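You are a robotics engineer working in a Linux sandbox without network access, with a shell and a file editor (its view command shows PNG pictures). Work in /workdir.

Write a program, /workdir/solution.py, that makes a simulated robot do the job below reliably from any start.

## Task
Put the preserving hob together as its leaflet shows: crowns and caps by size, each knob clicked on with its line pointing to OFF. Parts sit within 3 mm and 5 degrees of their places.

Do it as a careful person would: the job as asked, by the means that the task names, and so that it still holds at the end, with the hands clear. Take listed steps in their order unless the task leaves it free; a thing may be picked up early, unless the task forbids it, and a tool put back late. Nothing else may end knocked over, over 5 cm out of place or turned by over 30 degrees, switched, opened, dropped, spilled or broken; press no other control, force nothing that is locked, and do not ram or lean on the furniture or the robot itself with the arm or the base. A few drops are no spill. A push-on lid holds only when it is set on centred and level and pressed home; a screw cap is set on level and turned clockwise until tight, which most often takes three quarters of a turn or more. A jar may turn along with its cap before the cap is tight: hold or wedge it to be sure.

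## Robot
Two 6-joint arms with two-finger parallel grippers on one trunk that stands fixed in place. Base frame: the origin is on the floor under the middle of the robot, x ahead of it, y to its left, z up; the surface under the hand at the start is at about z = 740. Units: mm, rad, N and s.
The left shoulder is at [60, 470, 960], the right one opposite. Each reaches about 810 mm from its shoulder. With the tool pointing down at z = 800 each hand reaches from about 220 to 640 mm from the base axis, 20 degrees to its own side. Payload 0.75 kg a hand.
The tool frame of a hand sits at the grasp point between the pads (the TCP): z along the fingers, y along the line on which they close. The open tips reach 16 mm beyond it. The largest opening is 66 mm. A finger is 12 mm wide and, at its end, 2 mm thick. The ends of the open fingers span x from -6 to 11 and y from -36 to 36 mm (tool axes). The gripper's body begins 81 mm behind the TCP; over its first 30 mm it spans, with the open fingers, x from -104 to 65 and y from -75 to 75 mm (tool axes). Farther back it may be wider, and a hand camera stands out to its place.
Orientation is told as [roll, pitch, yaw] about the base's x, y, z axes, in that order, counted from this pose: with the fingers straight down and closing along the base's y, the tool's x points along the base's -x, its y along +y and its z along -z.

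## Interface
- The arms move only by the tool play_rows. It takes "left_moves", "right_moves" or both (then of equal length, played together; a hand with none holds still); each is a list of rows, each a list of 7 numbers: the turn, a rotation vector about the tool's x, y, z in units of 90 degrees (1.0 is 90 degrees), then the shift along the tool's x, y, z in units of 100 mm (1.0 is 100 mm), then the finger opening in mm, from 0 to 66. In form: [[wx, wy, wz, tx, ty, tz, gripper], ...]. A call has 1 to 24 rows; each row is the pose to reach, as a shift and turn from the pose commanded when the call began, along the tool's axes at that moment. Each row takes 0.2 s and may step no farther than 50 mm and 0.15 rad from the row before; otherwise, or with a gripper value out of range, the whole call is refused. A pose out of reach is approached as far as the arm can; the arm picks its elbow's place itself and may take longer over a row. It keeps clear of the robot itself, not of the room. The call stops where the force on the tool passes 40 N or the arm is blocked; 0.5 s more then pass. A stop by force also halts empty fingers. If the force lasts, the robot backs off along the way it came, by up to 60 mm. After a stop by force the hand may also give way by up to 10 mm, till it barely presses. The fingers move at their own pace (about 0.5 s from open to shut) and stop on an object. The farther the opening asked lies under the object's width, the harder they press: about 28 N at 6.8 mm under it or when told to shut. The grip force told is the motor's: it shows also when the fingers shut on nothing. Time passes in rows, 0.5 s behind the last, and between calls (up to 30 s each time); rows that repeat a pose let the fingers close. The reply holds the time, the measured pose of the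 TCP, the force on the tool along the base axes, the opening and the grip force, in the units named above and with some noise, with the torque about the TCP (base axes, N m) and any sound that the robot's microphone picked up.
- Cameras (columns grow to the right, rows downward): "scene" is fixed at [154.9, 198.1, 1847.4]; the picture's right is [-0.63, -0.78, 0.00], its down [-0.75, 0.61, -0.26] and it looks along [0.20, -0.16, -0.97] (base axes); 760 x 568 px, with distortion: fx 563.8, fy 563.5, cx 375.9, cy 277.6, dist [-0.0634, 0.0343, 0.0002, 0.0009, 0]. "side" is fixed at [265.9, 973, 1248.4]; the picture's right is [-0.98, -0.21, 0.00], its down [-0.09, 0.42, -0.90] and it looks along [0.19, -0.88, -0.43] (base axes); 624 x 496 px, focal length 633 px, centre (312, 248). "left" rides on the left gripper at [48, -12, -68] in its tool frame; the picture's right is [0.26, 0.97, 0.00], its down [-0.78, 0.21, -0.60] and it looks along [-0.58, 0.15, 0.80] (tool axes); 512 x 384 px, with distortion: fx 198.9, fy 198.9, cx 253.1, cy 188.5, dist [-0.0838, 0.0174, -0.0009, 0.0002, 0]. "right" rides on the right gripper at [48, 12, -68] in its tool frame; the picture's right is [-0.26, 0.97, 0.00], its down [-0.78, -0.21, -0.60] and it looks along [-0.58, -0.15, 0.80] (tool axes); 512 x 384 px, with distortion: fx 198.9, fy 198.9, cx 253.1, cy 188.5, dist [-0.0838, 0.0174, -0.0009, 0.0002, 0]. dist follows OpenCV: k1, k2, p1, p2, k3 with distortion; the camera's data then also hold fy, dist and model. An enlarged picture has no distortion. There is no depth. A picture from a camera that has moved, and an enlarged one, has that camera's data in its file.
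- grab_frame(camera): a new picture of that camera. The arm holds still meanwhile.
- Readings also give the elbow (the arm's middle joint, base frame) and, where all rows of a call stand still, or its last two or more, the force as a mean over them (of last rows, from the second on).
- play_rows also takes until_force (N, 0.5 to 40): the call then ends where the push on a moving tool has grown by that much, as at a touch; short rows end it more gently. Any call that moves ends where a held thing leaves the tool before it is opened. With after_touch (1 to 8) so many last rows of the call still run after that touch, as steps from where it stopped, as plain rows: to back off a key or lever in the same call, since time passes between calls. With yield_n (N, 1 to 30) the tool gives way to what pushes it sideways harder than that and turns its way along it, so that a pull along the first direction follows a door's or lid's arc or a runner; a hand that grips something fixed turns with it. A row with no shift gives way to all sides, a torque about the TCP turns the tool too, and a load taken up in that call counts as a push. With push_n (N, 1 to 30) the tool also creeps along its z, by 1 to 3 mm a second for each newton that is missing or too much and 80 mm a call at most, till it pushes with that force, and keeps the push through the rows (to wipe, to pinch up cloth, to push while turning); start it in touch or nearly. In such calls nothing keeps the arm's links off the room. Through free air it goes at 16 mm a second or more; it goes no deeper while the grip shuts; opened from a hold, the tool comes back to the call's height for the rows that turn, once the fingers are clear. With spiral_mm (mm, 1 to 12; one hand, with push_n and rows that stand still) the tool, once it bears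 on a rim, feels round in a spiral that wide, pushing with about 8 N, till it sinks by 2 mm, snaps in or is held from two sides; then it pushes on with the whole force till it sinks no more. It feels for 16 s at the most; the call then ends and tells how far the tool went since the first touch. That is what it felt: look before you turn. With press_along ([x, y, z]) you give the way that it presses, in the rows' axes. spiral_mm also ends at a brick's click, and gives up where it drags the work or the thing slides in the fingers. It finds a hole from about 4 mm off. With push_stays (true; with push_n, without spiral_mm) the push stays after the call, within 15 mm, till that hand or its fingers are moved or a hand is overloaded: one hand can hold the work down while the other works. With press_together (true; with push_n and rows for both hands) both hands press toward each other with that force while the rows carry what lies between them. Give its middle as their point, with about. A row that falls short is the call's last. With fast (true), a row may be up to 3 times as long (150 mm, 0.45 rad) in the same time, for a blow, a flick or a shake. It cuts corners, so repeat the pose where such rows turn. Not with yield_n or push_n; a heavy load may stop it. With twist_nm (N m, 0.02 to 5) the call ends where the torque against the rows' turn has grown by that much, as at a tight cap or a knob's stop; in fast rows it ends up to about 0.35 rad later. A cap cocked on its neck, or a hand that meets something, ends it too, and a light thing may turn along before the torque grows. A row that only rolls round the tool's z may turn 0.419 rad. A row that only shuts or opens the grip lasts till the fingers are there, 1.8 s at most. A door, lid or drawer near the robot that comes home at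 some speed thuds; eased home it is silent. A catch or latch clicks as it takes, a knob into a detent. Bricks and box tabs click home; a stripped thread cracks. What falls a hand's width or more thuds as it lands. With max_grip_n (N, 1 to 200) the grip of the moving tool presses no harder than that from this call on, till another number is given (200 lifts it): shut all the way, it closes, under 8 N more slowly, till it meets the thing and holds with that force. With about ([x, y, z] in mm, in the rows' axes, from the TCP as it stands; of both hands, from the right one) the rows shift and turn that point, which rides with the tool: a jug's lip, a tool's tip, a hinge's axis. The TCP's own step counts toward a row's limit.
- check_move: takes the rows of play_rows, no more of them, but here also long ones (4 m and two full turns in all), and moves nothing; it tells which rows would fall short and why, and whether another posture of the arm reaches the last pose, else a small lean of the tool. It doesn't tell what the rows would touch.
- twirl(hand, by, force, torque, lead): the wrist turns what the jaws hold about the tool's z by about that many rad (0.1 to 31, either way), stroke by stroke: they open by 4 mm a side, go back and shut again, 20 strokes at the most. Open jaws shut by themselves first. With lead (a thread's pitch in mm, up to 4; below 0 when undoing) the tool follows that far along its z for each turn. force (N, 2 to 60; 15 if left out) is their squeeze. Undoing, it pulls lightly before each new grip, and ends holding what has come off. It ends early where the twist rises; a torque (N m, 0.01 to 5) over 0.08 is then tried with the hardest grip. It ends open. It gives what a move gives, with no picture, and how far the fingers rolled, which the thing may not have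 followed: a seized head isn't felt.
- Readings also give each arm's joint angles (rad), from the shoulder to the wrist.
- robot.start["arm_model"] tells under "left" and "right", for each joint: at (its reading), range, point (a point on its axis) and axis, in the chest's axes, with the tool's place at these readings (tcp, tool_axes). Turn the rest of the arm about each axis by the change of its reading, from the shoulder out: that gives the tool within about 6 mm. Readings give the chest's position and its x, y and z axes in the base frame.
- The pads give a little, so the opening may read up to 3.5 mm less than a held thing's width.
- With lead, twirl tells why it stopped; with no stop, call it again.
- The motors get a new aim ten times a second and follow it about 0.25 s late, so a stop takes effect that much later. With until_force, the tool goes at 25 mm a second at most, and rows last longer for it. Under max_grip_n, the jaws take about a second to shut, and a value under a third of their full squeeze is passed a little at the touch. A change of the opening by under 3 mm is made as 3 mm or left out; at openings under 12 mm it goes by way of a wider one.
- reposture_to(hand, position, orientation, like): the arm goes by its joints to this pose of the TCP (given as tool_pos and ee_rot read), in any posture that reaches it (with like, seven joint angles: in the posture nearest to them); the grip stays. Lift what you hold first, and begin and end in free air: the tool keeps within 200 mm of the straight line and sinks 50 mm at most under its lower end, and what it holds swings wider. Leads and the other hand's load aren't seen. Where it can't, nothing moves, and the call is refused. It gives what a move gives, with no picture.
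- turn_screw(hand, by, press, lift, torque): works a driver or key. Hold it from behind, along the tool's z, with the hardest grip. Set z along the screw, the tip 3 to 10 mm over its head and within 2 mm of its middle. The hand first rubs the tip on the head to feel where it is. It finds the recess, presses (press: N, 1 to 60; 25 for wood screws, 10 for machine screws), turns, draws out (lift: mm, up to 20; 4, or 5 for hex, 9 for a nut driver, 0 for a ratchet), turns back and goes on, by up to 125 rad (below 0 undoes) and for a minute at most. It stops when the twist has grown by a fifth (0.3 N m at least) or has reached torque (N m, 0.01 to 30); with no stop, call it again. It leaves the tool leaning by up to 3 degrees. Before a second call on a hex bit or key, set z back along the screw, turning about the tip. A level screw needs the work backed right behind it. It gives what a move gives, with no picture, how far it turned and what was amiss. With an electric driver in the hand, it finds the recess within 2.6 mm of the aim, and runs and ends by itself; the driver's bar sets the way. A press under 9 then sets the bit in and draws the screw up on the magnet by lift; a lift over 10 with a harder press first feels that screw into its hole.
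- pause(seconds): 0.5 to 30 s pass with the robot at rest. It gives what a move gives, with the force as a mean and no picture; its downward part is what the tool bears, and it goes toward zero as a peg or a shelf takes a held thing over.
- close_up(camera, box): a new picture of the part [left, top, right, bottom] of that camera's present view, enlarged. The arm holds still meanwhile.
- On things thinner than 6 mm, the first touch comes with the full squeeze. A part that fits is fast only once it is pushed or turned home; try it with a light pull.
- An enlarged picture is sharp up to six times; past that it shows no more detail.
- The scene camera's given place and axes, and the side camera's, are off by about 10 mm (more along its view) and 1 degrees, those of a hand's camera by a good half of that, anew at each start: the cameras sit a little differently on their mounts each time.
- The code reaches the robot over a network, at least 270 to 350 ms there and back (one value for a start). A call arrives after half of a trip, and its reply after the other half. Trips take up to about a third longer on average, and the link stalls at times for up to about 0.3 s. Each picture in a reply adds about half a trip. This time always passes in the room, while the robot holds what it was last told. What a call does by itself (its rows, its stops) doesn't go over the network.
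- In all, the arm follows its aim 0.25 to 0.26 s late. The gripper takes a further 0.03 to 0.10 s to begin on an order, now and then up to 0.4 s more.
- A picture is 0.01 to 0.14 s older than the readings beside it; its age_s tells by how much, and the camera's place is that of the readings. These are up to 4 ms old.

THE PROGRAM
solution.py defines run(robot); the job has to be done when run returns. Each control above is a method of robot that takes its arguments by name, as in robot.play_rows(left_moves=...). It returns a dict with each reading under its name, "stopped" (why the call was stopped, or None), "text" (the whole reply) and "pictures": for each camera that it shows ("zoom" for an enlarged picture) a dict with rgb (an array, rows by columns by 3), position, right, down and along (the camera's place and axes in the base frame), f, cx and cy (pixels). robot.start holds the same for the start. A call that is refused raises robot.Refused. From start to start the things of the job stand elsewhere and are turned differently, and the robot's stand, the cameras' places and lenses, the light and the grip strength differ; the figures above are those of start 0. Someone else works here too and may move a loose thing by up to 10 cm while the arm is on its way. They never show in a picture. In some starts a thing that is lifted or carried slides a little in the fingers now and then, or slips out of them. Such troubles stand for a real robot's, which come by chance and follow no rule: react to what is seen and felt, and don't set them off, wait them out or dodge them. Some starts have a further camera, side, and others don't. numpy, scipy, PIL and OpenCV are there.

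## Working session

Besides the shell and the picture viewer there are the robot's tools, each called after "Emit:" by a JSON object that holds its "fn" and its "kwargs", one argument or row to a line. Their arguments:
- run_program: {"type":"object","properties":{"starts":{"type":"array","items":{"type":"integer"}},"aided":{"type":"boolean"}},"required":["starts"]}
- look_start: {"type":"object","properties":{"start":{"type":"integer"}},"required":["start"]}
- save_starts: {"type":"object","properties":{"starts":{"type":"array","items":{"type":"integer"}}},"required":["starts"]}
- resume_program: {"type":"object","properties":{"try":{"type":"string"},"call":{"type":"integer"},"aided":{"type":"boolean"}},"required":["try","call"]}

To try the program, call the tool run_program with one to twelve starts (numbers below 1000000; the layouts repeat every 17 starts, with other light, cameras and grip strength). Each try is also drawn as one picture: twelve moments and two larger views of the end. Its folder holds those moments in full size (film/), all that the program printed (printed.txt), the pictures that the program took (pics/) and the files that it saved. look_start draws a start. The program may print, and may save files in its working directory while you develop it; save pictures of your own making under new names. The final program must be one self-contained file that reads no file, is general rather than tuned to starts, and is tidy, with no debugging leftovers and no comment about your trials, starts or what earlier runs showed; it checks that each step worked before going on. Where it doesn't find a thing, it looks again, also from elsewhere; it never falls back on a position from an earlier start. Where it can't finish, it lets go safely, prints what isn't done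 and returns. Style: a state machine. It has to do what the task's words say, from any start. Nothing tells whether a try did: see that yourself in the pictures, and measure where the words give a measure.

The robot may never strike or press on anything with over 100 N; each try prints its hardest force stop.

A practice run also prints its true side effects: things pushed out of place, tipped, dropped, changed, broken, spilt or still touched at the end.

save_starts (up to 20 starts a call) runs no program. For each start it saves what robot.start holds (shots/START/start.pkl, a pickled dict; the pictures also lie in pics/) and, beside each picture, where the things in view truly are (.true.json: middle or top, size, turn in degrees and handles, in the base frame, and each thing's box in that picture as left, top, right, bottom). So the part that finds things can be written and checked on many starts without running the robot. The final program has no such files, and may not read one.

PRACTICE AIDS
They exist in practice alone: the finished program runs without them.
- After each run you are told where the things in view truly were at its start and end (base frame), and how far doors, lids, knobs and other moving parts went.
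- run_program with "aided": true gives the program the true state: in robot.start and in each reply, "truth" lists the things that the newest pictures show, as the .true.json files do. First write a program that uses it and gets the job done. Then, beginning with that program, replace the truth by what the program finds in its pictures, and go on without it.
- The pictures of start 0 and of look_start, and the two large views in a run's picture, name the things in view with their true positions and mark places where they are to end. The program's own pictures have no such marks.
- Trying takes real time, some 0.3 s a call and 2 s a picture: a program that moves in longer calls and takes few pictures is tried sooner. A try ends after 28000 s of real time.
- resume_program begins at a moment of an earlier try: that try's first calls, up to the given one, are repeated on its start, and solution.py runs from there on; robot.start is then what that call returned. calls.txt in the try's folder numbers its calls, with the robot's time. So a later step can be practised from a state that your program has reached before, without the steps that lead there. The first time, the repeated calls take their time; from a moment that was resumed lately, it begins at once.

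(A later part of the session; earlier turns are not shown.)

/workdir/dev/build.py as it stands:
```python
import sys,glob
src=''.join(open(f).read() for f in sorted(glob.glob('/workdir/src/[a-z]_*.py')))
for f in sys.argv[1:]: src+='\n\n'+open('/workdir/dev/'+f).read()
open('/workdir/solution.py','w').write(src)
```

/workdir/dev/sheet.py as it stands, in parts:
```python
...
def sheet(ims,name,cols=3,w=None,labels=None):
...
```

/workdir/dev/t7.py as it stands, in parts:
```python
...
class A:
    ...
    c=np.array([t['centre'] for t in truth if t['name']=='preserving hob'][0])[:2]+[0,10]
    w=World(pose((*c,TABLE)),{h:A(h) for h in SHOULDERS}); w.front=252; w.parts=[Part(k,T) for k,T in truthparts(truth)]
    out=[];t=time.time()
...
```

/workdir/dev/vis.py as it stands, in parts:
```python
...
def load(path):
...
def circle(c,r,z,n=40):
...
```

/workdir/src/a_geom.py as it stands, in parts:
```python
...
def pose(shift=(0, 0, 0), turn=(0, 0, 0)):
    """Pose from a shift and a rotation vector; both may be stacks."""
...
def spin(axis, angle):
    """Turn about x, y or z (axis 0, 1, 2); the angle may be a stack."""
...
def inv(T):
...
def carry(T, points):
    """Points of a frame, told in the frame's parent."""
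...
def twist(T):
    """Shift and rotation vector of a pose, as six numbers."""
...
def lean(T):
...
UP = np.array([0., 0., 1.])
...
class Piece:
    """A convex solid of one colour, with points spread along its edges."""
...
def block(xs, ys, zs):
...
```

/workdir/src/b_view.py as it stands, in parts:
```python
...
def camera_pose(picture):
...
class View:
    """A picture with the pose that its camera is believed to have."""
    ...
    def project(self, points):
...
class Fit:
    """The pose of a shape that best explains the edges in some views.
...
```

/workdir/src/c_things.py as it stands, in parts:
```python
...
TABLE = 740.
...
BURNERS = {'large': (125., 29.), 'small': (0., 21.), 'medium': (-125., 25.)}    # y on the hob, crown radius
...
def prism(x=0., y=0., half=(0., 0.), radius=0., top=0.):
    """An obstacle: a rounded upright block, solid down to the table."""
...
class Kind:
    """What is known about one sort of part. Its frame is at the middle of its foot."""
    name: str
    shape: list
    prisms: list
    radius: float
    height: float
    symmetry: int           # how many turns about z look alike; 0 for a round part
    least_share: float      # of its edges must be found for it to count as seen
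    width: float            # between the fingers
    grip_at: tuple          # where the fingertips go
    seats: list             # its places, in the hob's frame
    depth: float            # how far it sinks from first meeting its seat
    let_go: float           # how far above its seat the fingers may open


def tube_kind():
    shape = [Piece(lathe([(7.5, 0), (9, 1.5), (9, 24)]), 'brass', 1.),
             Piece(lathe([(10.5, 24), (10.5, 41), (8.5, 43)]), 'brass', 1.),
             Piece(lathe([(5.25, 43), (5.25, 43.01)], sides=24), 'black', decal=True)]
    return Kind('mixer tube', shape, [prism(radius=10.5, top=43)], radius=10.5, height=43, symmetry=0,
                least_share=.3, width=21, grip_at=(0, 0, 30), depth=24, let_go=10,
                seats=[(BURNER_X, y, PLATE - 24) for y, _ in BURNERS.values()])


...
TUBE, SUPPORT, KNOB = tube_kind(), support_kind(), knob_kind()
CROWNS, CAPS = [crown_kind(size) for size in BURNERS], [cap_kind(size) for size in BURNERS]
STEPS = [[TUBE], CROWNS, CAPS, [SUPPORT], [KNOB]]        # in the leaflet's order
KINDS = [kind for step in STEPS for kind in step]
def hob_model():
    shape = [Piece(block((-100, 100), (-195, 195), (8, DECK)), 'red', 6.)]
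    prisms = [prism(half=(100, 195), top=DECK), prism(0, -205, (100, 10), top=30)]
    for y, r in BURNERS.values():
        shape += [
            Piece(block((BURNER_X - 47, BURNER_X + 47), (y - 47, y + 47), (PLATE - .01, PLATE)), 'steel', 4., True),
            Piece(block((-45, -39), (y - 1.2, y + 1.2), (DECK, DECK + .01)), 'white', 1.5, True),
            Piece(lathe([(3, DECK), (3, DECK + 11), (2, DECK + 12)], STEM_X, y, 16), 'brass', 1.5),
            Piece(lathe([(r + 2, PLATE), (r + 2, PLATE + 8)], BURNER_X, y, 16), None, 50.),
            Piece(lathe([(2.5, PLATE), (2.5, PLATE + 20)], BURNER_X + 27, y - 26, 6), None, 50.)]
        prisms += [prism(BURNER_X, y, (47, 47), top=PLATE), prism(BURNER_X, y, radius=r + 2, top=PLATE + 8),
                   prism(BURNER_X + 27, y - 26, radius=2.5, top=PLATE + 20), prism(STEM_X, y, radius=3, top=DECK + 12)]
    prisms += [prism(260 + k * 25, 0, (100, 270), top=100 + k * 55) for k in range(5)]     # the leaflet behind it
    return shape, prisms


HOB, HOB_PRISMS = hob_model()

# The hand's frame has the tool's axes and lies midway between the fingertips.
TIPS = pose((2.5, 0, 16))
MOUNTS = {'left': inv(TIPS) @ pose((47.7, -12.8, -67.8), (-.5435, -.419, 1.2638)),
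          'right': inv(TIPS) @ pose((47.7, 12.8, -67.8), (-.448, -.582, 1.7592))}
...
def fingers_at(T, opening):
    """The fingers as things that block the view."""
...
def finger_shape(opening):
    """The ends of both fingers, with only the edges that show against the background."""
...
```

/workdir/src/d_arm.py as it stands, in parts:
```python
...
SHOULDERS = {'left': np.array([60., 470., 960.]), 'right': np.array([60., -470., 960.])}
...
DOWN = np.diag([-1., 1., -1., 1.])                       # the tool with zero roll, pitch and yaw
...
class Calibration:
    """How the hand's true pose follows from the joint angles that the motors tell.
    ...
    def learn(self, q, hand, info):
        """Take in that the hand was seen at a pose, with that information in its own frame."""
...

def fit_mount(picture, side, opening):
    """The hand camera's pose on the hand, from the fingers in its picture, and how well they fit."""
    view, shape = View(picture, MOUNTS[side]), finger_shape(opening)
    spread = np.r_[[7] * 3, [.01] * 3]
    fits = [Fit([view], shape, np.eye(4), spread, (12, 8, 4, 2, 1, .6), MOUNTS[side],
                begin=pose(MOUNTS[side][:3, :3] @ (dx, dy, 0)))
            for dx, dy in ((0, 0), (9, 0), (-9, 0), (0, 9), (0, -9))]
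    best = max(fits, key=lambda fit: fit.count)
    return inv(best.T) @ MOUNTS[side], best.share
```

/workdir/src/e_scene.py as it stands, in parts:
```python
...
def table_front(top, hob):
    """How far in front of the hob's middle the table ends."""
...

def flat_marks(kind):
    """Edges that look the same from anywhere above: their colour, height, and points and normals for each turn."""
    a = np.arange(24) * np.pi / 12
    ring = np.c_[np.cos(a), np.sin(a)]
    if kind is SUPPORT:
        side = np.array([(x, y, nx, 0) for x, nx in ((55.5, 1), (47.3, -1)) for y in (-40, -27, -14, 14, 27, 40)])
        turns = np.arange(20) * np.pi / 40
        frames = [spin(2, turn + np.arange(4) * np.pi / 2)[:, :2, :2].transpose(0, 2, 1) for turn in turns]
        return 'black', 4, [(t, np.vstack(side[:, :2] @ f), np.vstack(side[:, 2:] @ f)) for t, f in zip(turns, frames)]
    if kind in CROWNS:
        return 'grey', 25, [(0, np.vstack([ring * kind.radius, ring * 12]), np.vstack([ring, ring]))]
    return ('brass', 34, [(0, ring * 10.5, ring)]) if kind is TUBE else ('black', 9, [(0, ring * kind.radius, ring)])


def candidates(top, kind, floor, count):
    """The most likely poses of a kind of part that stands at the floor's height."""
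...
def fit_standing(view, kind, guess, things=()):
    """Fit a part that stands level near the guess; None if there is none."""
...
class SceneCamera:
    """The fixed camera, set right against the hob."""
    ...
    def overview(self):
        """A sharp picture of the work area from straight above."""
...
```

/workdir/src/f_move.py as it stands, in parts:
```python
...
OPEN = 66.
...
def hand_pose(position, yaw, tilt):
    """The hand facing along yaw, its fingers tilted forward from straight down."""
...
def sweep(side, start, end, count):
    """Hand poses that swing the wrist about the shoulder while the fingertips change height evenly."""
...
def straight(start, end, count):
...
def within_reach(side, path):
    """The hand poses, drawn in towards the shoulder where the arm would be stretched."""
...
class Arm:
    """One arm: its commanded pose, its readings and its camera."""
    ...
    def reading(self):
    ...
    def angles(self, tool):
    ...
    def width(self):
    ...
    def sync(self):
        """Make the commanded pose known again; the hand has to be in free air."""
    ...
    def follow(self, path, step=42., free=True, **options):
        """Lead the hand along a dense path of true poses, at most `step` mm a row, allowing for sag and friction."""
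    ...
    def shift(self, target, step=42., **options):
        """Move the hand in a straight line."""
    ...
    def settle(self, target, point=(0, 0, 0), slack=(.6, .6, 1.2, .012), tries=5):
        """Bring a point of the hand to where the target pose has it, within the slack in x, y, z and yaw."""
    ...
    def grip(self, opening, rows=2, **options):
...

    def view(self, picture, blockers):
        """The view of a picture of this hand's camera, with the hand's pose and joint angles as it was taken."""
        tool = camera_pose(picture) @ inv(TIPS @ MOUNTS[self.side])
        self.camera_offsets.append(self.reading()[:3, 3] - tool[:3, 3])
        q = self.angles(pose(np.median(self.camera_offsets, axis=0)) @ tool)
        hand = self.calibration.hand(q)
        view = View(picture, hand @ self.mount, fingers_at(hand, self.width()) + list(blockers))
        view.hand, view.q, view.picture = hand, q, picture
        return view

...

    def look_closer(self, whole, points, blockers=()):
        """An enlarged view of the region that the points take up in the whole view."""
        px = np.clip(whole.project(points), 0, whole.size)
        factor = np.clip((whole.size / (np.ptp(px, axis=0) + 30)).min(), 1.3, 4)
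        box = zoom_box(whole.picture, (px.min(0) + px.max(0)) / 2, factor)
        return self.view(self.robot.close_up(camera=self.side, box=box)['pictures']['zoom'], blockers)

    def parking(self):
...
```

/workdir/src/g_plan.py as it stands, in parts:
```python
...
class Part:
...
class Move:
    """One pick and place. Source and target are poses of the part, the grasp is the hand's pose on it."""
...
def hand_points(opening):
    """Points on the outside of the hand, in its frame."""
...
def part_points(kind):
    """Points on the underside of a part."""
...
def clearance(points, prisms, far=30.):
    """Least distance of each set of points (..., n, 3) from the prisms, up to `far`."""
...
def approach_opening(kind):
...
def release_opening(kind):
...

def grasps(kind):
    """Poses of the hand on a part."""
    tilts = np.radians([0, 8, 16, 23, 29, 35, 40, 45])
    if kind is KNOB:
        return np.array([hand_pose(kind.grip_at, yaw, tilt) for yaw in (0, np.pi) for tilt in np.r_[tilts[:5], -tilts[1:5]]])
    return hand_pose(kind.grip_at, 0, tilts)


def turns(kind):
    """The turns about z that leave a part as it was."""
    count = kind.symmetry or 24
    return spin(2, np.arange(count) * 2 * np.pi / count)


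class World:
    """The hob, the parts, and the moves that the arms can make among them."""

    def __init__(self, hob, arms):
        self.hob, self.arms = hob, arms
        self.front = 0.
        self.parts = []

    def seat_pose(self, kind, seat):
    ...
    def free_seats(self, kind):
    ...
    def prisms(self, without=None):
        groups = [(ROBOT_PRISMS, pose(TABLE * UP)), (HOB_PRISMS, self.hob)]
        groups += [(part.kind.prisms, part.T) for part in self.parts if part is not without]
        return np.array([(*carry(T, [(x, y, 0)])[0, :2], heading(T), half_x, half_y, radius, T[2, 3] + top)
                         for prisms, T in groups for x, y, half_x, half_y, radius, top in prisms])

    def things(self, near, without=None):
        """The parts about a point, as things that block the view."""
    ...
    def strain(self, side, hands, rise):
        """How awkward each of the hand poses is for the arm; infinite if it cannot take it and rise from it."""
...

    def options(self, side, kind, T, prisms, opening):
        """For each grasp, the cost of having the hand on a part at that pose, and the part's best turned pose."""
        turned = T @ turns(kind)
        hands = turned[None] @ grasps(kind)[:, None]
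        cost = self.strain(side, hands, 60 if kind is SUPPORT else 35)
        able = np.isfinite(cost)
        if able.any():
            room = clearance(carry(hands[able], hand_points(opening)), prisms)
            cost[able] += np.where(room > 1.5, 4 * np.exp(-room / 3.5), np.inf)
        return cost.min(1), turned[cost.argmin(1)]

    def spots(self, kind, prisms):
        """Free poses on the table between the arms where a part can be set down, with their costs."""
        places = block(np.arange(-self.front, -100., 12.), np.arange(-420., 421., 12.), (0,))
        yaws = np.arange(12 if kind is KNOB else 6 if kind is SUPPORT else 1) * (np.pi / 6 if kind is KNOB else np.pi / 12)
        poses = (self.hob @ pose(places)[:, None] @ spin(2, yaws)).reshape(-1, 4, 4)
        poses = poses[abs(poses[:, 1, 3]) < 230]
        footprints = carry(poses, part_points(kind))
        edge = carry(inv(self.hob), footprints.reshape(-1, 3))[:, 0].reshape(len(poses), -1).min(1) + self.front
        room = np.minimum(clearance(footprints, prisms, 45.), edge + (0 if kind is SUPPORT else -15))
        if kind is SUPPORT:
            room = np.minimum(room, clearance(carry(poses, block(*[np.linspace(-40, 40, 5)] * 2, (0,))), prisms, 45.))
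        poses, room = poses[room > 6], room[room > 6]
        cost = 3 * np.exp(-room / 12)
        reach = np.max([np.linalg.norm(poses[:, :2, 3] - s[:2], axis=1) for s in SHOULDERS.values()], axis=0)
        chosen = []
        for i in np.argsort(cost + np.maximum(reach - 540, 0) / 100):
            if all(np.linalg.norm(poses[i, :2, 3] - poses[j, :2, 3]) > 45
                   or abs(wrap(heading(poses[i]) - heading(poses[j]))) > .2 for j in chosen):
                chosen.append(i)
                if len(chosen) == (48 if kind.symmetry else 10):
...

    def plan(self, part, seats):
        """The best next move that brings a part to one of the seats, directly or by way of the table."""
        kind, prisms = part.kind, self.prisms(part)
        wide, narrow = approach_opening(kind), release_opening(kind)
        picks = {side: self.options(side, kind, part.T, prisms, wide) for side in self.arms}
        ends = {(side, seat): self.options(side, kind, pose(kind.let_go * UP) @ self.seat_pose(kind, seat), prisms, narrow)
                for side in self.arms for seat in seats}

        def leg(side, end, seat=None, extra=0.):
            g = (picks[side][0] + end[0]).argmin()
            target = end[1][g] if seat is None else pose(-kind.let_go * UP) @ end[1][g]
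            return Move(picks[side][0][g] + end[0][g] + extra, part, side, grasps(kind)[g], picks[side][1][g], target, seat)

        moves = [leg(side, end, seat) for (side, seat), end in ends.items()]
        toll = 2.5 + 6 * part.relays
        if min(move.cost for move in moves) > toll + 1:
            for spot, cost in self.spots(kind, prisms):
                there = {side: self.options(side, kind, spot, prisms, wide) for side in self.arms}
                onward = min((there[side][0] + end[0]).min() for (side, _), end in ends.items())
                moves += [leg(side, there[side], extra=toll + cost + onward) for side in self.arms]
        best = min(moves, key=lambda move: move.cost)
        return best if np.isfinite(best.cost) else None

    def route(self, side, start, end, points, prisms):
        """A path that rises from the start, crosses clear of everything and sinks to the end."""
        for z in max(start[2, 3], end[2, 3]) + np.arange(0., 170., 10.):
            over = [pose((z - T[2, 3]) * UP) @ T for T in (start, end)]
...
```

View /workdir/v/a.png

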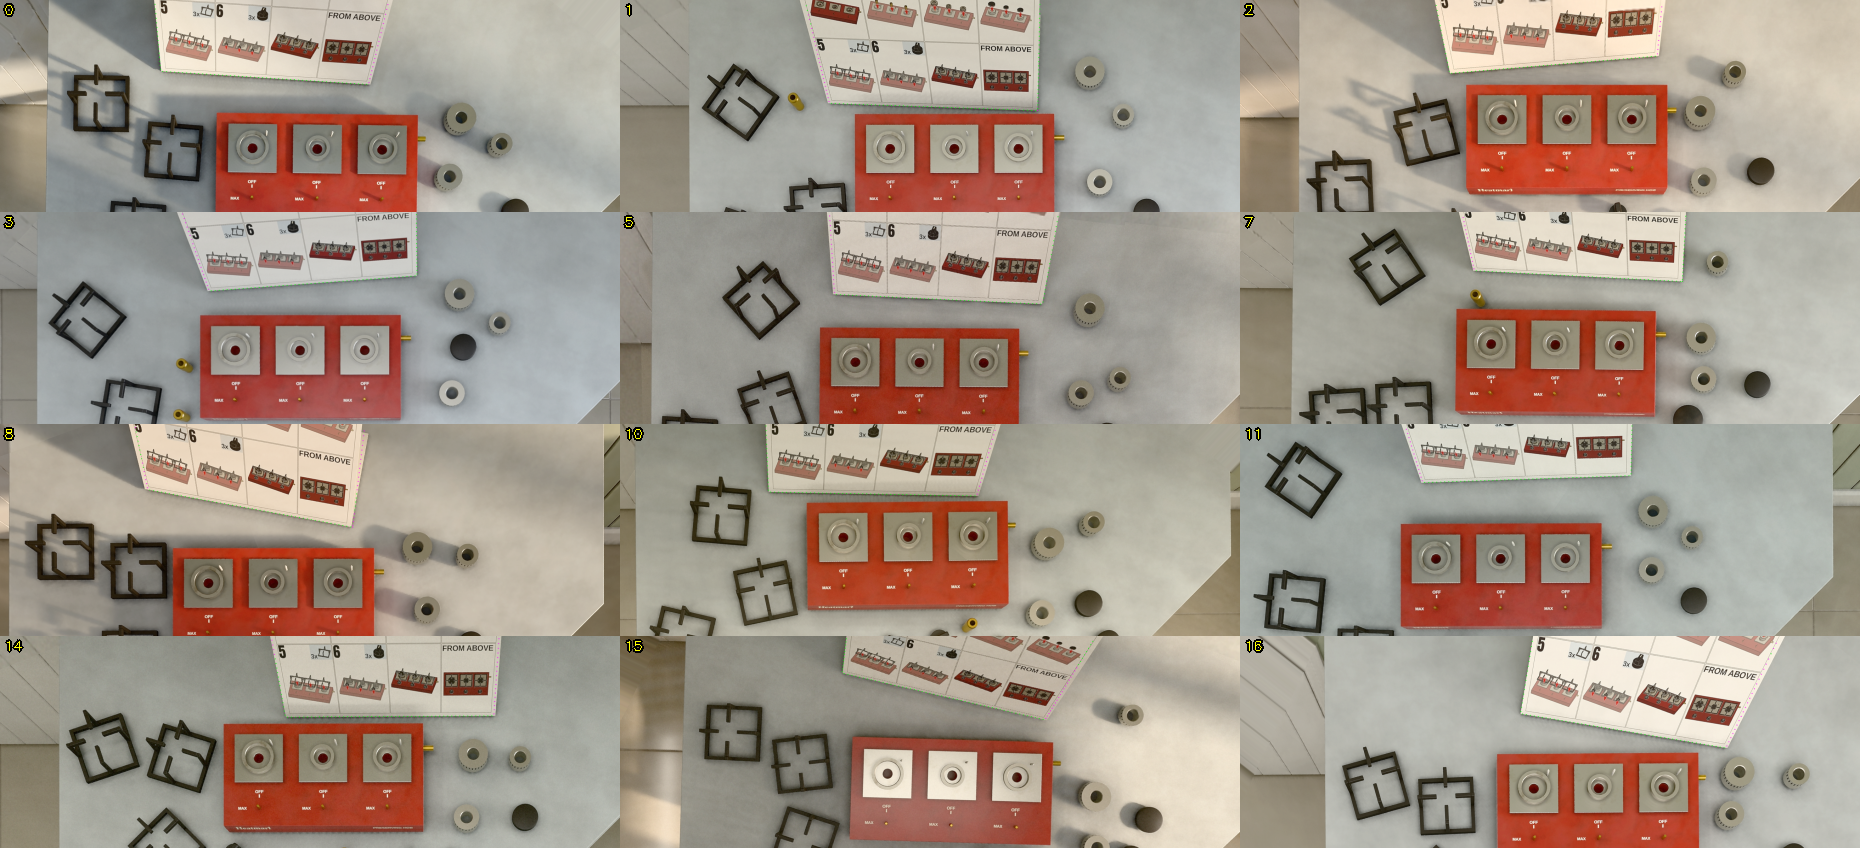

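```bash
cd /workdir; python3 - <<'E'
import re
def sub(f,a,b):
    s=open(f).read(); assert s.count(a)==1,(f,a,s.count(a)); open(f,'w').write(s.replace(a,b))
sub('src/c_things.py',"""    prisms += [prism(260 + k * 25, 0, (100, 270), top=100 + k * 55) for k in range(5)]     # the leaflet behind it
""","")
sub('src/c_things.py',"""HOB, HOB_PRISMS = hob_model()
""","""HOB, HOB_PRISMS = hob_model()
LEAFLET = [Piece(carry(spin(1, .61), block((0, .5), (-213, 213), (0, 297))), 'white', 8.)]     # it leans back
LEAFLET_PRISMS = [prism(97 + k * 20, 0, (100, 218), top=30 + k * 29) for k in range(9)]
""")
sub('src/e_scene.py','''def flat_marks(kind):''','''def find_leaflet(top, hob):
    """The pose of the leaflet's foot, behind the hob."""
    fits = [Fit([top], LEAFLET, hob @ pose((x, y, 0), (0, 0, yaw)), np.r_[40, 40, 0, 0, 0, .15], (40, 25, 12, 6, 3))
            for x in (150, 200) for y in (-100, -50, 0, 50, 100) for yaw in (-.13, .13)]
    return max(fits, key=lambda fit: fit.count).T


def flat_marks(kind):''')
sub('src/g_plan.py','''    def __init__(self, hob, arms):
        self.hob, self.arms = hob, arms
        self.front = 0.
''','''    def __init__(self, arms, hob, leaflet, front):
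        self.arms, self.hob, self.leaflet, self.front = arms, hob, leaflet, front
''')
sub('src/g_plan.py',"(HOB_PRISMS, self.hob)]","(HOB_PRISMS, self.hob), (LEAFLET_PRISMS, self.leaflet)]")
sub('src/g_plan.py','''    def options(self, side, kind, T, prisms, opening):''','''    def options(self, side, kind, T, prisms, opening, grasp=None):''')
sub('src/g_plan.py',"hands = turned[None] @ grasps(kind)[:, None]","hands = turned[None] @ (grasps(kind)[:, None] if grasp is None else grasp[None, None])")
sub('src/d_arm.py','''def fit_mount(picture, side, opening):
    """The hand camera's pose on the hand, from the fingers in its picture, and how well they fit."""
    view, shape = View(picture, MOUNTS[side]), finger_shape(opening)
    spread = np.r_[[7] * 3, [.01] * 3]
    fits = [Fit([view], shape,''','''def fit_mount(pictures, side, opening):
    """The hand camera's pose on the hand, from the fingers in its pictures, and how well they fit."""
    views, shape = [View(picture, MOUNTS[side]) for picture in pictures], finger_shape(opening)
    spread = np.r_[[7] * 3, [.01] * 3]
    fits = [Fit(views, shape,''')
s=open('src/f_move.py').read()
i=s.index("    def view(self, picture, blockers):"); j=s.index("    def look_closer")
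s=s[:i]+'''    def view(self, picture, q, blockers=()):
        """The view of a picture that this hand's camera took at these joint angles."""
        hand = self.calibration.hand(q)
        view = View(picture, hand @ self.mount, fingers_at(hand, self.width()) + list(blockers))
        view.hand, view.q, view.picture = hand, q, picture
        return view

    def angles_in(self, picture):
        """The joint angles at which the camera was where the picture says."""
        tool = camera_pose(picture) @ inv(TIPS @ MOUNTS[self.side])
        self.camera_offsets.append(self.reading()[:3, 3] - tool[:3, 3])
        return self.angles(pose(np.median(self.camera_offsets, axis=0)) @ tool)

    def look(self, blockers=()):
        picture = self.robot.grab_frame(camera=self.side)['pictures'][self.side]
        return self.view(picture, self.angles_in(picture), blockers)

'''+s[j:]
s=s.replace("""        return self.view(self.robot.close_up(camera=self.side, box=box)['pictures']['zoom'], blockers)
""","""        picture = self.robot.close_up(camera=self.side, box=box)['pictures']['zoom']
        return self.view(picture, self.angles_in(picture), blockers)
""")
open('src/f_move.py','w').write(s)
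sub('dev/t7.py',"w=World(pose((*c,TABLE)),{h:A(h) for h in SHOULDERS}); w.front=252;","L={0:(189,100,-3),1:(132,47,-2),2:(166,26,5),3:(178,-19,4),5:(180,-37,-2),7:(185,-37,-2),8:(197,52,-10),10:(136,61,-2),11:(204,-45,2),14:(137,-128,0),15:(189,15,-11),16:(168,-62,-10)}.get(s,(200,0,0)); H=pose((*c,TABLE)); w=World({h:A(h) for h in SHOULDERS},H,H@pose((*L[:2],0),(0,0,np.radians(L[2]))),252);")
E
cd dev; python3 t7.py 0 1 7 10 11; head -12 ../runs/007_start1/calls.txt | cut -c1-200; ls ../runs/007_start1/pics | head
```

```text
0 [503.  60.] 15 21 7.3 tuL0(0) tuR16(1) tuL16(1) crR16(1) crR>8(3) crL0(0) crR>0(4) crL16(1) caR16(2) caR>0(4) caL0(1) caR>0(4) caL16(1) suL0(2) suL16(2) suL>0(6) suR23(2) knR0(0) knL0(1) knR>8(3) knL0(0)
1 [503.  10.] 15 19 3.6 tuL8(1) tuL23(2) tuL>0(4) tuR8(1) crR8(1) crR29(3) crR>23(5) crL0(1) caR8(1) caR29(3) caR>16(5) caL8(1) suL0(2) suL29(3) suL>0(5) suR8(1) knL0(0) knR0(0) knR16(1)
7 [553.  10.] 15 19 6.4 tuR16(1) tuL16(2) FAIL mixer tube crR16(1) crR>8(4) crL16(1) crR40(5) caR16(2) caR35(5) caR>16(5) caL16(2) suL8(2) suL40(5) suL>0(5) suR16(2) knR0(0) knR23(2) knR>0(3) knL0(0)
10 [553. 110.] 15 19 5.2 tuL0(0) tuL16(1) tuR29(3) crR>8(4) crL0(0) crR35(4) crR>8(4) crL16(1) caR35(4) caL35(5) caR>0(5) caL16(2) suL0(1) suL16(2) suL>35(12) suR35(5) knL0(1) knL0(1) knR16(2)
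11 [553. 110.] 15 20 5.9 tuL0(0) tuL16(2) tuL35(5) crR35(4) crR>8(4) crL16(1) crR>29(6) crL8(1) caR35(4) caR>0(4) caL16(1) caR>0(4) caL8(2) suL0(2) suL16(2) suL>35(12) suR40(5) knL0(0) knL0(0) knR16(2)
1 0.9 s reposture_to
2 4.9 s play_rows
3 6.0 s reposture_to
4 10.1 s play_rows
5 10.3 s grab_frame
6 10.9 s close_up
7 11.4 s close_up
8 11.9 s grab_frame
9 12.3 s close_up
10 12.8 s close_up
11 13.3 s close_up
12 13.7 s close_up
000_left.json
000_left.png
000_right.json
000_right.png
000_scene.json
000_scene.png
000_side.json
000_side.png
006_scene.json
006_scene.png
```

```bash
cd /workdir; cat > dev/sub.py <<'E'
def sub(f,a,b,n=1):
    f='/workdir/'+f; s=open(f).read(); assert s.count(a)==n,(f,a,s.count(a)); open(f,'w').write(s.replace(a,b))
def between(f,a,b,new):
    f='/workdir/'+f; s=open(f).read(); i=s.index(a); j=s.index(b,i) if b else len(s); open(f,'w').write(s[:i]+new+s[j:])
E
cd dev; python3 - <<'E'
from sub import *
sub('src/c_things.py',"    grip_at: tuple          # where the fingertips go","    grips: list             # where the fingertips may go, the best first")
sub('src/c_things.py',"grip_at=(0, 0, 30)","grips=[(0, 0, 30), (0, 0, 37)]")
import re
s=open('../src/c_things.py').read(); s=re.sub(r'grip_at=(\([^)]*\))',r'grips=[\1]',s); open('../src/c_things.py','w').write(s)
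between('src/g_plan.py','def grasps(kind):','def turns(kind)','''def grasps(kind):
    """Poses of the hand on a part, and what each costs."""
    tilts = np.radians([0, 8, 16, 23, 29, 35, 40, 45])
    stances = [(0, tilt) for tilt in tilts]
    if kind is KNOB:
        stances = [(yaw, tilt) for yaw in (0, np.pi) for tilt in np.r_[tilts[:5], -tilts[1:5]]]
    return (np.array([hand_pose(grip, yaw, tilt) for grip in kind.grips for yaw, tilt in stances]),
            np.repeat(2. * np.arange(len(kind.grips)), len(stances)))


''')
between('src/g_plan.py','    def options(','    def spots(','''    def options(self, side, kind, T, hands_on, prisms, opening):
        """For each hand pose on a part, the cost of having it on the part at T, and the part's best turned pose."""
        turned = T @ turns(kind)
        hands = turned[None] @ hands_on[:, None]
        cost = self.strain(side, hands, 60 if kind is SUPPORT else 35)
        able = np.isfinite(cost)
        if able.any():
            room = clearance(carry(hands[able], hand_points(opening)), prisms)
            cost[able] += np.where(room > 1.5, 4 * np.exp(-room / 3.5), np.inf)
        return cost.min(1), turned[cost.argmin(1)]

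''')
between('src/g_plan.py','    def plan(','    def route(','''    def plan(self, part, seats):
        """The best next move that brings a part to one of the seats, directly or by way of the table."""
        kind, prisms = part.kind, self.prisms(part)
        hands_on, prices = grasps(kind)
        wide, narrow = approach_opening(kind), release_opening(kind)
        picks = {side: self.options(side, kind, part.T, hands_on, prisms, wide) for side in self.arms}
        ends = {(side, seat): self.options(side, kind, pose(kind.let_go * UP) @ self.seat_pose(kind, seat),
                                           hands_on, prisms, narrow) for side in self.arms for seat in seats}

        def leg(side, end, seat=None, extra=0.):
            costs = picks[side][0] + end[0] + prices + extra
            g = costs.argmin()
            target = end[1][g] if seat is None else pose(-kind.let_go * UP) @ end[1][g]
            return Move(costs[g], part, side, hands_on[g], picks[side][1][g], target, seat)

        moves = [leg(side, end, seat) for (side, seat), end in ends.items()]
        toll = 2.5 + 6 * part.relays
        if min(move.cost for move in moves) > toll + 1:
            for spot, cost in self.spots(kind, prisms):
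                there = {side: self.options(side, kind, spot, hands_on, prisms, wide) for side in self.arms}
                onward = min((there[side][0] + end[0] + prices).min() for (side, _), end in ends.items())
                moves += [leg(side, there[side], extra=toll + cost + onward) for side in self.arms]
        best = min(moves, key=lambda move: move.cost)
        return best if np.isfinite(best.cost) else None

''')
E
python3 t7.py 7; ls ../runs/007_start1/pics | tail -n +9 | head -8; grep -n "grab\|close" ../runs/007_start1/calls.txt | head -3
```

```text
7 [553.  10.] 15 19 7.6 tuR16(1) tuL16(2) tuL35(5) crR16(1) crR>8(4) crL16(1) crR40(5) caR16(2) caR35(5) caR>16(5) caL16(2) suL8(2) suL40(5) suL>0(5) suR16(2) knR0(0) knR23(2) knR>0(3) knL0(0)
006_scene.json
006_scene.png
007_zoom.json
007_zoom.png
008_zoom.json
008_zoom.png
009_scene.json
009_scene.png
5:5 10.3 s grab_frame
6:6 10.9 s close_up
7:7 11.4 s close_up
```

```bash
cd /workdir/dev; python3 - <<'E'
from sub import *
between('src/g_plan.py','    def route(',None,'''    def route(self, side, start, end, points, prisms):
        """The lowest way from over the start to over the end on which the points pass clear of everything."""
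        for z in max(start[2, 3], end[2, 3]) + np.arange(0., 170., 10.):
            path = within_reach(side, sweep(side, *(pose((z - T[2, 3]) * UP) @ T for T in (start, end)), 60))
            if clearance(carry(path, points), prisms).min() > 16:
                break
        return path
''')
E
cat > ../src/h_look.py <<'E'


# ---------------------------------------------------------------- what the hand cameras see

SIGHTS = [((-130, 200, 150), -50, 10), ((-60, 330, 150), -90, 0), ((20, 230, 140), -130, 0),
          ((-20, 110, 130), -40, 30), ((-130, 60, 130), 0, 15), ((-150, -20, 130), 40, 0)]


def sight_poses(side, hob):
    """Hand poses, high over the table, from which the camera sees the hob from several sides."""
    s = np.sign(SHOULDERS[side][1])
    return within_reach(side, np.array([hob @ hand_pose((x, s * y, z), s * np.radians(yaw), np.radians(tilt))
                                        for (x, y, z), yaw, tilt in SIGHTS]))


def calibrate_arm(arm, views, hob):
    """Set the camera's mount and the arm's calibration from views of the hob. True if enough of them fit."""
    arm.mount, share = fit_mount([view.picture for view in views], arm.side, arm.width())
    rough = Calibration(arm.side)
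    arm.calibration = rough
    for old in views:
        view = arm.view(old.picture, old.q)
        shifts = [(0, 0), (30, 0), (-30, 0), (0, 30), (0, -30)][:1 if len(rough.sightings) > 2 else 5]
        fit = max((Fit([view], HOB, hob, np.r_[[15] * 3, [.06] * 3], (30, 20, 10, 5, 2.5, 1.2), view.hand,
                       begin=pose((x, y, 0)) @ hob) for x, y in shifts), key=lambda fit: fit.count)
        if fit.count > 60 and fit.share > .55:
            rough.learn(view.q, hob @ inv(fit.T) @ view.hand, fit.info)
    fine = Calibration(arm.side)
    for old in views:
        view = arm.view(old.picture, old.q)
        fit = Fit([view], HOB, hob, np.r_[[4] * 3, [.02] * 3], (6, 3, 1.5, 1), view.hand)
        if fit.count > 60 and fit.share > .55:
            fine.learn(view.q, hob @ inv(fit.T) @ view.hand, fit.info)
    arm.calibration = fine
    return share > .5 and len(fine.sightings) >= 4


def extent(kind):
    """Corners of a box round a part."""
    r = 55 if kind is SUPPORT else kind.radius + 6
    return block((-r, r), (-r, r), (0, kind.height))


def see_standing(arm, kind, guess, doubt, things):
    """Fit a part that stands within about `doubt` mm of the guess, in a whole and an enlarged view."""
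    whole = arm.look(things)
    spread = np.r_[doubt, doubt, doubt / 2, .01, .01, .1 * bool(kind.symmetry)]
    fit = Fit([whole], kind.shape, guess, spread, (2 * doubt, doubt, 2, 1))
    close = arm.look_closer(whole, carry(fit.T, extent(kind)), things)
    return Fit([close], kind.shape, guess, spread, (2, 1, .6), begin=fit.T), close


def see_held(arm, kind, held):
    """The pose in the hand of a part that was last known at `held`, with the fit and the views."""
    whole = arm.look()
    spread = np.r_[3, 1, 3, .04, .15, .04]
    fits = [Fit([whole], kind.shape, whole.hand @ held, spread, (6, 4, 2, 1), whole.hand,
                begin=whole.hand @ spin(1, pivot) @ held) for pivot in (0, .15, -.15)]
    rough = inv(whole.hand) @ max(fits, key=lambda fit: fit.count).T
    close = arm.look_closer(whole, carry(whole.hand @ rough, extent(kind)))
    fit = Fit([close], kind.shape, close.hand @ held, spread, (2, 1, .6), close.hand, begin=close.hand @ rough)
    return inv(close.hand) @ fit.T, fit, [whole, close]


def see_hob(arm, views, hob, things):
    """Where the hob is for this arm in its present posture; the arm's calibration learns from it."""
    view = views[-1]
    fit = Fit(views, HOB, hob, np.r_[[2.5] * 3, [.01] * 3], (5, 2.5, 1.2, .7), view.hand, things)
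    if fit.count < 40 or fit.share < .4:
        return None
    arm.calibration.learn(view.q, hob @ inv(fit.T) @ view.hand, fit.info)
    return arm.calibration.hand(view.q) @ inv(view.hand) @ fit.T
E
cat > ../src/j_job.py <<'E'


# ---------------------------------------------------------------- the job

class Job:
    """A state machine: each state is a method that does its step, checks it and returns the next state."""

    def __init__(self, robot):
        self.arms = {side: Arm(robot, side) for side in SHOULDERS}
        self.scene = SceneCamera(robot)
        self.world = self.move = self.arm = self.held = None
        self.setbacks = 0

    def run(self):
        state = self.start
        while state:
            state = state()

    # ---- helpers

    def travel(self, end, step=42.):
        """Take the hand, with what it holds, up, across and down to a pose."""
        arm, points = self.arm, hand_points(self.arm.width())
        carried = None if self.held is None else self.move.part
        if carried:
            points = np.vstack([points, carry(self.held, part_points(carried.kind))])
        if not arm.synced:
            arm.sync()
        path = self.world.route(arm.side, arm.hand(), end, points, self.world.prisms(carried))
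        return all(np.linalg.norm(leg[-1, :3, 3] - leg[0, :3, 3]) < 3 and leg is not path or arm.follow(leg, step)
                   for leg in (straight(arm.hand(), path[0], 25), path, straight(path[-1], end, 25)))

    def around(self, T):
        """Whatever may block the view of the part that is being moved."""
        return self.world.things(T[:3, 3], self.move.part) + [(HOB, self.world.hob)]

    def setback(self, state):
        self.setbacks += 1
        return state if self.setbacks < 4 else self.give_up

    # ---- getting ready

    def start(self):
        for arm in self.arms.values():
            arm.sync()
            arm.follow(sweep(arm.side, arm.hand(), arm.parking(), 80))
        return self.find_hob

    def find_hob(self):
        hob = self.scene.calibrate()
        if hob is None:
            return self.setback(self.find_hob)
        top = self.scene.overview()
        self.world = World(self.arms, hob, find_leaflet(top, hob), table_front(top, hob))
        return self.calibrate

    def calibrate(self):
        for arm in self.arms.values():
            views = []
            for end in sight_poses(arm.side, self.world.hob):
                arm.follow(sweep(arm.side, arm.hand(), end, 60))
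                views.append(arm.look())
            done = calibrate_arm(arm, views, self.world.hob)
            arm.follow(sweep(arm.side, arm.hand(), arm.parking(), 80))
            if not done:
                return self.setback(self.calibrate)
        return self.survey

    # ---- one part

    def survey(self):
        top, world = self.scene.overview(), self.world
        found = []
        for kind in KINDS:
            for guess in candidates(top, kind, TABLE, 10) if world.free_seats(kind) else ():
                if (abs(carry(inv(world.hob), [guess[:3, 3]])[0, :2]) > (100, 195)).any():
                    fit = fit_standing(top, kind, guess, [(HOB, world.hob)])
                    found += [(fit.share, Part(kind, fit.T))] if fit else []
        known, world.parts = world.parts, [part for part in world.parts if part.seat is not None]
        for _, part in sorted(found, key=lambda entry: -entry[0]):
            apart = lambda other: np.linalg.norm(other.T[:2, 3] - part.T[:2, 3])
            if (sum(other.kind is part.kind for other in world.parts) < len(part.kind.seats)
                    and all(apart(other) > 25 for other in world.parts)):
                part.relays = max([other.relays for other in known if apart(other) < 20], default=0)
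                world.parts.append(part)
        return self.choose

    def choose(self):
        world = self.world
        step = next((step for step in STEPS if any(world.free_seats(kind) for kind in step)), None)
        if step is None:
            return None
        loose = [part for part in world.parts if part.kind in step and part.seat is None]
        for parts in ([part for part in loose if part.relays], loose):
            moves = [move for move in (world.plan(part, world.free_seats(part.kind)) for part in parts) if move]
            if moves:
                self.move = min(moves, key=lambda move: move.cost)
                self.arm = self.arms[self.move.side]
                return self.approach
        return self.setback(self.survey)

    def approach(self):
        move, arm, kind = self.move, self.arm, self.move.part.kind
        arm.opening = approach_opening(kind)
        over = lambda height: pose((height - move.grasp[2, 3]) * UP) @ move.source @ move.grasp
        for height, doubt in ((85, 6), (kind.height + 20, 3)):
            if not (self.travel(over(height)) if doubt > 3 else arm.shift(over(height))):
                return self.setback(self.retreat)
            fit, view = see_standing(arm, kind, move.source, doubt, self.around(move.source))
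            if fit.share < kind.least_share:
                return self.setback(self.retreat)
            move.source = fit.T
        return self.grasp

    def grasp(self):
        move, arm, kind = self.move, self.arm, self.move.part.kind
        hand = move.source @ move.grasp
        arm.settle(pose((kind.height + 5 - move.grasp[2, 3]) * UP) @ hand, slack=(1, 1, 2, .02))
        if not arm.shift(hand, 10):
            return self.setback(self.let_go)
        arm.settle(hand, slack=(1, 1, 1.2, .03), tries=3)
        self.held = inv(arm.hand()) @ move.source
        arm.grip(0)
        if not -5 < arm.width() - kind.width < 2:
            return self.setback(self.let_go)
        if not arm.shift(pose(20 * UP) @ hand, 10):
            return self.setback(self.let_go)
        self.held, fit, _ = see_held(arm, kind, self.held)
        return self.transport if fit.share > kind.least_share else self.setback(self.let_go)

    def transport(self):
        move, kind = self.move, self.move.part.kind
        if not self.travel(pose((kind.depth + 16) * UP) @ move.target @ inv(self.held), 32):
            return self.setback(self.let_go)
        return self.align

    def align(self):
        move, arm, kind = self.move, self.arm, self.move.part.kind
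        self.held, fit, views = see_held(arm, kind, self.held)
        hob = see_hob(arm, views, self.world.hob,
                      self.world.things(move.target[:3, 3], move.part) + [(kind.shape, fit.T)])
        self.aim = move.target if hob is None else hob @ inv(self.world.hob) @ move.target
        return self.lower

    def lower(self):
        move, arm, kind = self.move, self.arm, self.move.part.kind
        over = lambda height: pose(height * UP) @ self.aim @ inv(self.held)
        depth, let_go = (0, 0) if move.seat is None else (kind.depth, kind.let_go)
        for height in (11, 6):
            arm.shift(over(depth + height), 10)
        arm.settle(over(depth + 3), self.held[:3, 3])
        arm.shift(over(let_go), 4, free=False)
        if kind is KNOB and move.seat is not None:
            arm.shift(over(-12), 3, free=False)
        return self.release

    def release(self):
        move, arm, kind = self.move, self.arm, self.move.part.kind
        see_held(arm, kind, self.held)
        arm.shift(arm.hand(), free=False)
        arm.grip(release_opening(kind))
        self.held = None
        move.part.T, move.part.seat = move.target, move.seat
        move.part.relays += move.seat is None
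        arm.shift(pose((kind.height + 15 - move.grasp[2, 3]) * UP) @ arm.hand(), 15)
        return self.inspect

    def inspect(self):
        move, arm, kind = self.move, self.arm, self.move.part.kind
        arm.grip(OPEN)
        see_standing(arm, kind, self.aim, 3, self.around(move.target))
        return self.retreat

    def let_go(self):
        arm = self.arm
        arm.grip(approach_opening(self.move.part.kind))
        self.held = None
        arm.shift(pose(35 * UP) @ arm.hand(), 15)
        return self.retreat

    def retreat(self):
        self.travel(self.arm.parking())
        return self.survey

    def give_up(self):
        print('Not done')


def run(robot):
    Job(robot).run()
E
cat > dbg.py <<'E'
import pickle as _pk, time as _tm
np.set_printoptions(suppress=True,linewidth=220,precision=1)
_LOG=None
def say(*a):
    print(*a,file=_LOG,flush=True)
def six(T): return twist(T)*[1,1,1,57.3,57.3,57.3]
class _Proxy:
    def __init__(s,r): s._r=r; s.start=r.start; s.Refused=r.Refused; s.n=0; s.clock=0; s.truth=r.start.get('truth'); s.truths=[(0,s.truth)]
    def __getattr__(s,name):
        f=getattr(s._r,name)
        def call(**k):
            r=f(**k); s.n+=1; s.clock=r.get('clock',s.clock)
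            for p in (r.get('pictures') or {}).values(): p['index']=s.n+1
            if r.get('truth'): s.truth=r['truth']; s.truths.append((s.n,s.truth))
            if r.get('stopped'): say('    STOP',s.n,name,r['stopped'])
            snd=[l for l in r.get('text','').split('\n') if 'sound' in l.lower() or 'click' in l.lower() or 'thud' in l.lower() or 'hear' in l.lower()]
            if snd: say('    SOUND',s.n,snd)
            if name=='play_rows' and len(k)>1: say('    OPT',{a:b for a,b in k.items() if 'moves' not in a},' | '.join(l for l in r['text'].split('\n') if not l.startswith(('left_','right_','chest','clock')))[:400])
            return r
        return call
_FITS=[]
def _record(tag,fit,shape_name,extra=''):
    rec=dict(tag=tag,shape=shape_name,T=fit.T,good=fit.good,n=_R.n,views=[(v.picture['index'],v.T,getattr(v,'hand',None),v.project(carry(fit.T,p)).astype(np.float32)) for v,p,*_ in fit.matches])
    _FITS.append(rec); say(f'    {tag} #{len(_FITS)-1} pic{rec["views"][-1][0]} {shape_name} share {fit.share:.2f} n {fit.count} x {fit.x*[1,1,1,57.3,57.3,57.3]} doubt {fit.doubt*[1,1,1,57.3,57.3,57.3]} {extra}')
_last=[None]
_Fit=Fit
class Fit(_Fit):
    def __init__(s,*a,**k): _Fit.__init__(s,*a,**k); _last[0]=s
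def _wrap(name,after):
    f=globals()[name]
    def g(*a,**k):
        r=f(*a,**k); after(r,*a,**k); return r
    globals()[name]=g
_wrap('see_standing',lambda r,arm,kind,*a,**k:_record('stand',r[0],kind.name))
_wrap('see_held',lambda r,arm,kind,held,*a,**k:_record('held',r[1],kind.name,f'w {arm.width()} lean {np.degrees(lean(r[1].T)):.1f}'))
_wrap('see_hob',lambda r,arm,views,hob,*a,**k:_record('hob',_last[0],'hob','' if r is None else six(inv(hob)@r)))
_wrap('calibrate_arm',lambda r,arm,*a:say('    calib',arm.side,r,len(arm.calibration.sightings),six(arm.mount@inv(MOUNTS[arm.side])),np.abs(arm.calibration.values/Calibration.SPREAD).max().round(1)))
_follow=Arm.follow
def _f(s,path,*a,**k):
    h0=s.hand(); r=_follow(s,path,*a,**k); h=s.hand()
    say(f'      mv {_R.n} d {path[-1][:3,3]-h0[:3,3]} miss {np.r_[h[:3,3]-path[-1][:3,3],six(h@inv(path[-1]))[3:]]} F {np.array(s.reply[s.side+"_wrist_force"])} w {s.width()}'); return r
Arm.follow=_f
_NAMES={'mixer tube':TUBE,'pan support':SUPPORT,'hob knob':KNOB}
for _s,_a,_b in zip(BURNERS,CROWNS,CAPS): _NAMES[_s+' burner crown']=_a; _NAMES[_s+' burner cap']=_b
def _truth(job):
    if not _R.truth or job.move is None: return ''
    hob=[t for t in _R.start['truth'] if t['name']=='preserving hob']
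    if not hob: return ''
    c=np.r_[np.array(hob[0]['centre'][:2])+[0,10],TABLE]; m=job.move; l=carry(inv(job.world.hob),[m.target[:3,3]])[0]
    ts=[t for t in _R.truth if _NAMES.get(t['name']) is m.part.kind]
    if not ts: return 'no truth'
    t=min(ts,key=lambda t:np.linalg.norm(np.array(t['centre'][:2])-c[:2]-l[:2]))
    return f"TRUTH off {np.r_[t['centre'][:2],t['foot_top_z'][0]]-c-l} tilt {t['tilt']} yaw {t['yaw']}"
def run(robot):
    global _LOG,_R
    _LOG=open('log.txt','w'); _R=_Proxy(robot); job=Job(_R); state=job.start; t0=_tm.time()
    try:
        while state:
            name=state.__name__; m=job.move
            say(f'[{_R.n} {_R.clock:.0f}s {_tm.time()-t0:.0f}r] {name}', f'{m.part.kind.name} {m.side} tilt {np.degrees(lean(m.grasp@DOWN)):.0f} from {m.source[:3,3]} to {m.target[:3,3]} seat {m.seat} cost {m.cost:.1f}' if name=='approach' else '')
            state=state()
            if name=='survey': say('    loose',len([p for p in job.world.parts if p.seat is None]),'seated',len([p for p in job.world.parts if p.seat is not None]))
            if name in('inspect',): say('   ',_truth(job))
            if name=='retreat' and globals().get('STOP_AFTER') and STOP_AFTER(job): break
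    finally:
        _pk.dump(dict(fits=_FITS,truths=_R.truths,hob=job.world and job.world.hob),open('dbg.pkl','wb'))
        print('time',_R.clock,round(_tm.time()-t0),'setbacks',job.setbacks)
E
cat > ov.py <<'E'
import sys,pickle,cv2,numpy as np,glob
from sheet import sheet
run=glob.glob('/workdir/runs/'+sys.argv[1])[0]; F=pickle.load(open(run+'/dbg.pkl','rb'))['fits']; ims=[];lab=[]
for a in sys.argv[2:]:
    if a[0]=='p': ims.append(cv2.imread(glob.glob(f'{run}/pics/{int(a[1:]):03d}_*.png')[0])[:,:,::-1]); lab.append(a); continue
    r=F[int(a)]; i=0
    for idx,T,hand,px in r['views']:
        im=cv2.imread(glob.glob(f'{run}/pics/{idx:03d}_*.png')[0])[:,:,::-1]; im=(255*(im/255)**.7).astype(np.uint8).copy(); g=r['good'][i:i+len(px)]; i+=len(px)
        for u,ok in zip(px,g):
            if abs(u).max()<3000: cv2.circle(im,tuple(int(x) for x in u*16),18,(0,255,0) if ok else (255,0,255),-1,cv2.LINE_AA,4)
        ims.append(im); lab.append(f"{a} {r['tag']} p{idx}")
sheet(ims,'a',min(4,len(ims)),480,lab)
E
python3 build.py dbg.py; cd ..; python3 -c "import solution"; cat dev/sheet.py
```

```text
import cv2,numpy as np,sys
def sheet(ims,name,cols=3,w=None,labels=None):
    ims=[cv2.imread(i) if isinstance(i,str) else np.ascontiguousarray(i[:,:,::-1]) for i in ims]
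    w=w or ims[0].shape[1]; h=int(w*ims[0].shape[0]/ims[0].shape[1])
    ims=[cv2.resize(i,(w,h),interpolation=cv2.INTER_AREA if i.shape[1]>w else cv2.INTER_CUBIC) for i in ims]
    if labels:
        for i,l in zip(ims,labels): cv2.putText(i,str(l),(4,14),0,.45,(0,0,0),3); cv2.putText(i,str(l),(4,14),0,.45,(0,255,255),1)
    while len(ims)%cols: ims.append(ims[0]*0)
    cv2.imwrite('/workdir/v/'+name+'.png',np.vstack([np.hstack(ims[i:i+cols]) for i in range(0,len(ims),cols)]))
if __name__=='__main__':
    sheet(sys.argv[4:],sys.argv[1],int(sys.argv[2]),int(sys.argv[3]),[a.split('/')[-1][:-4] for a in sys.argv[4:]])
```

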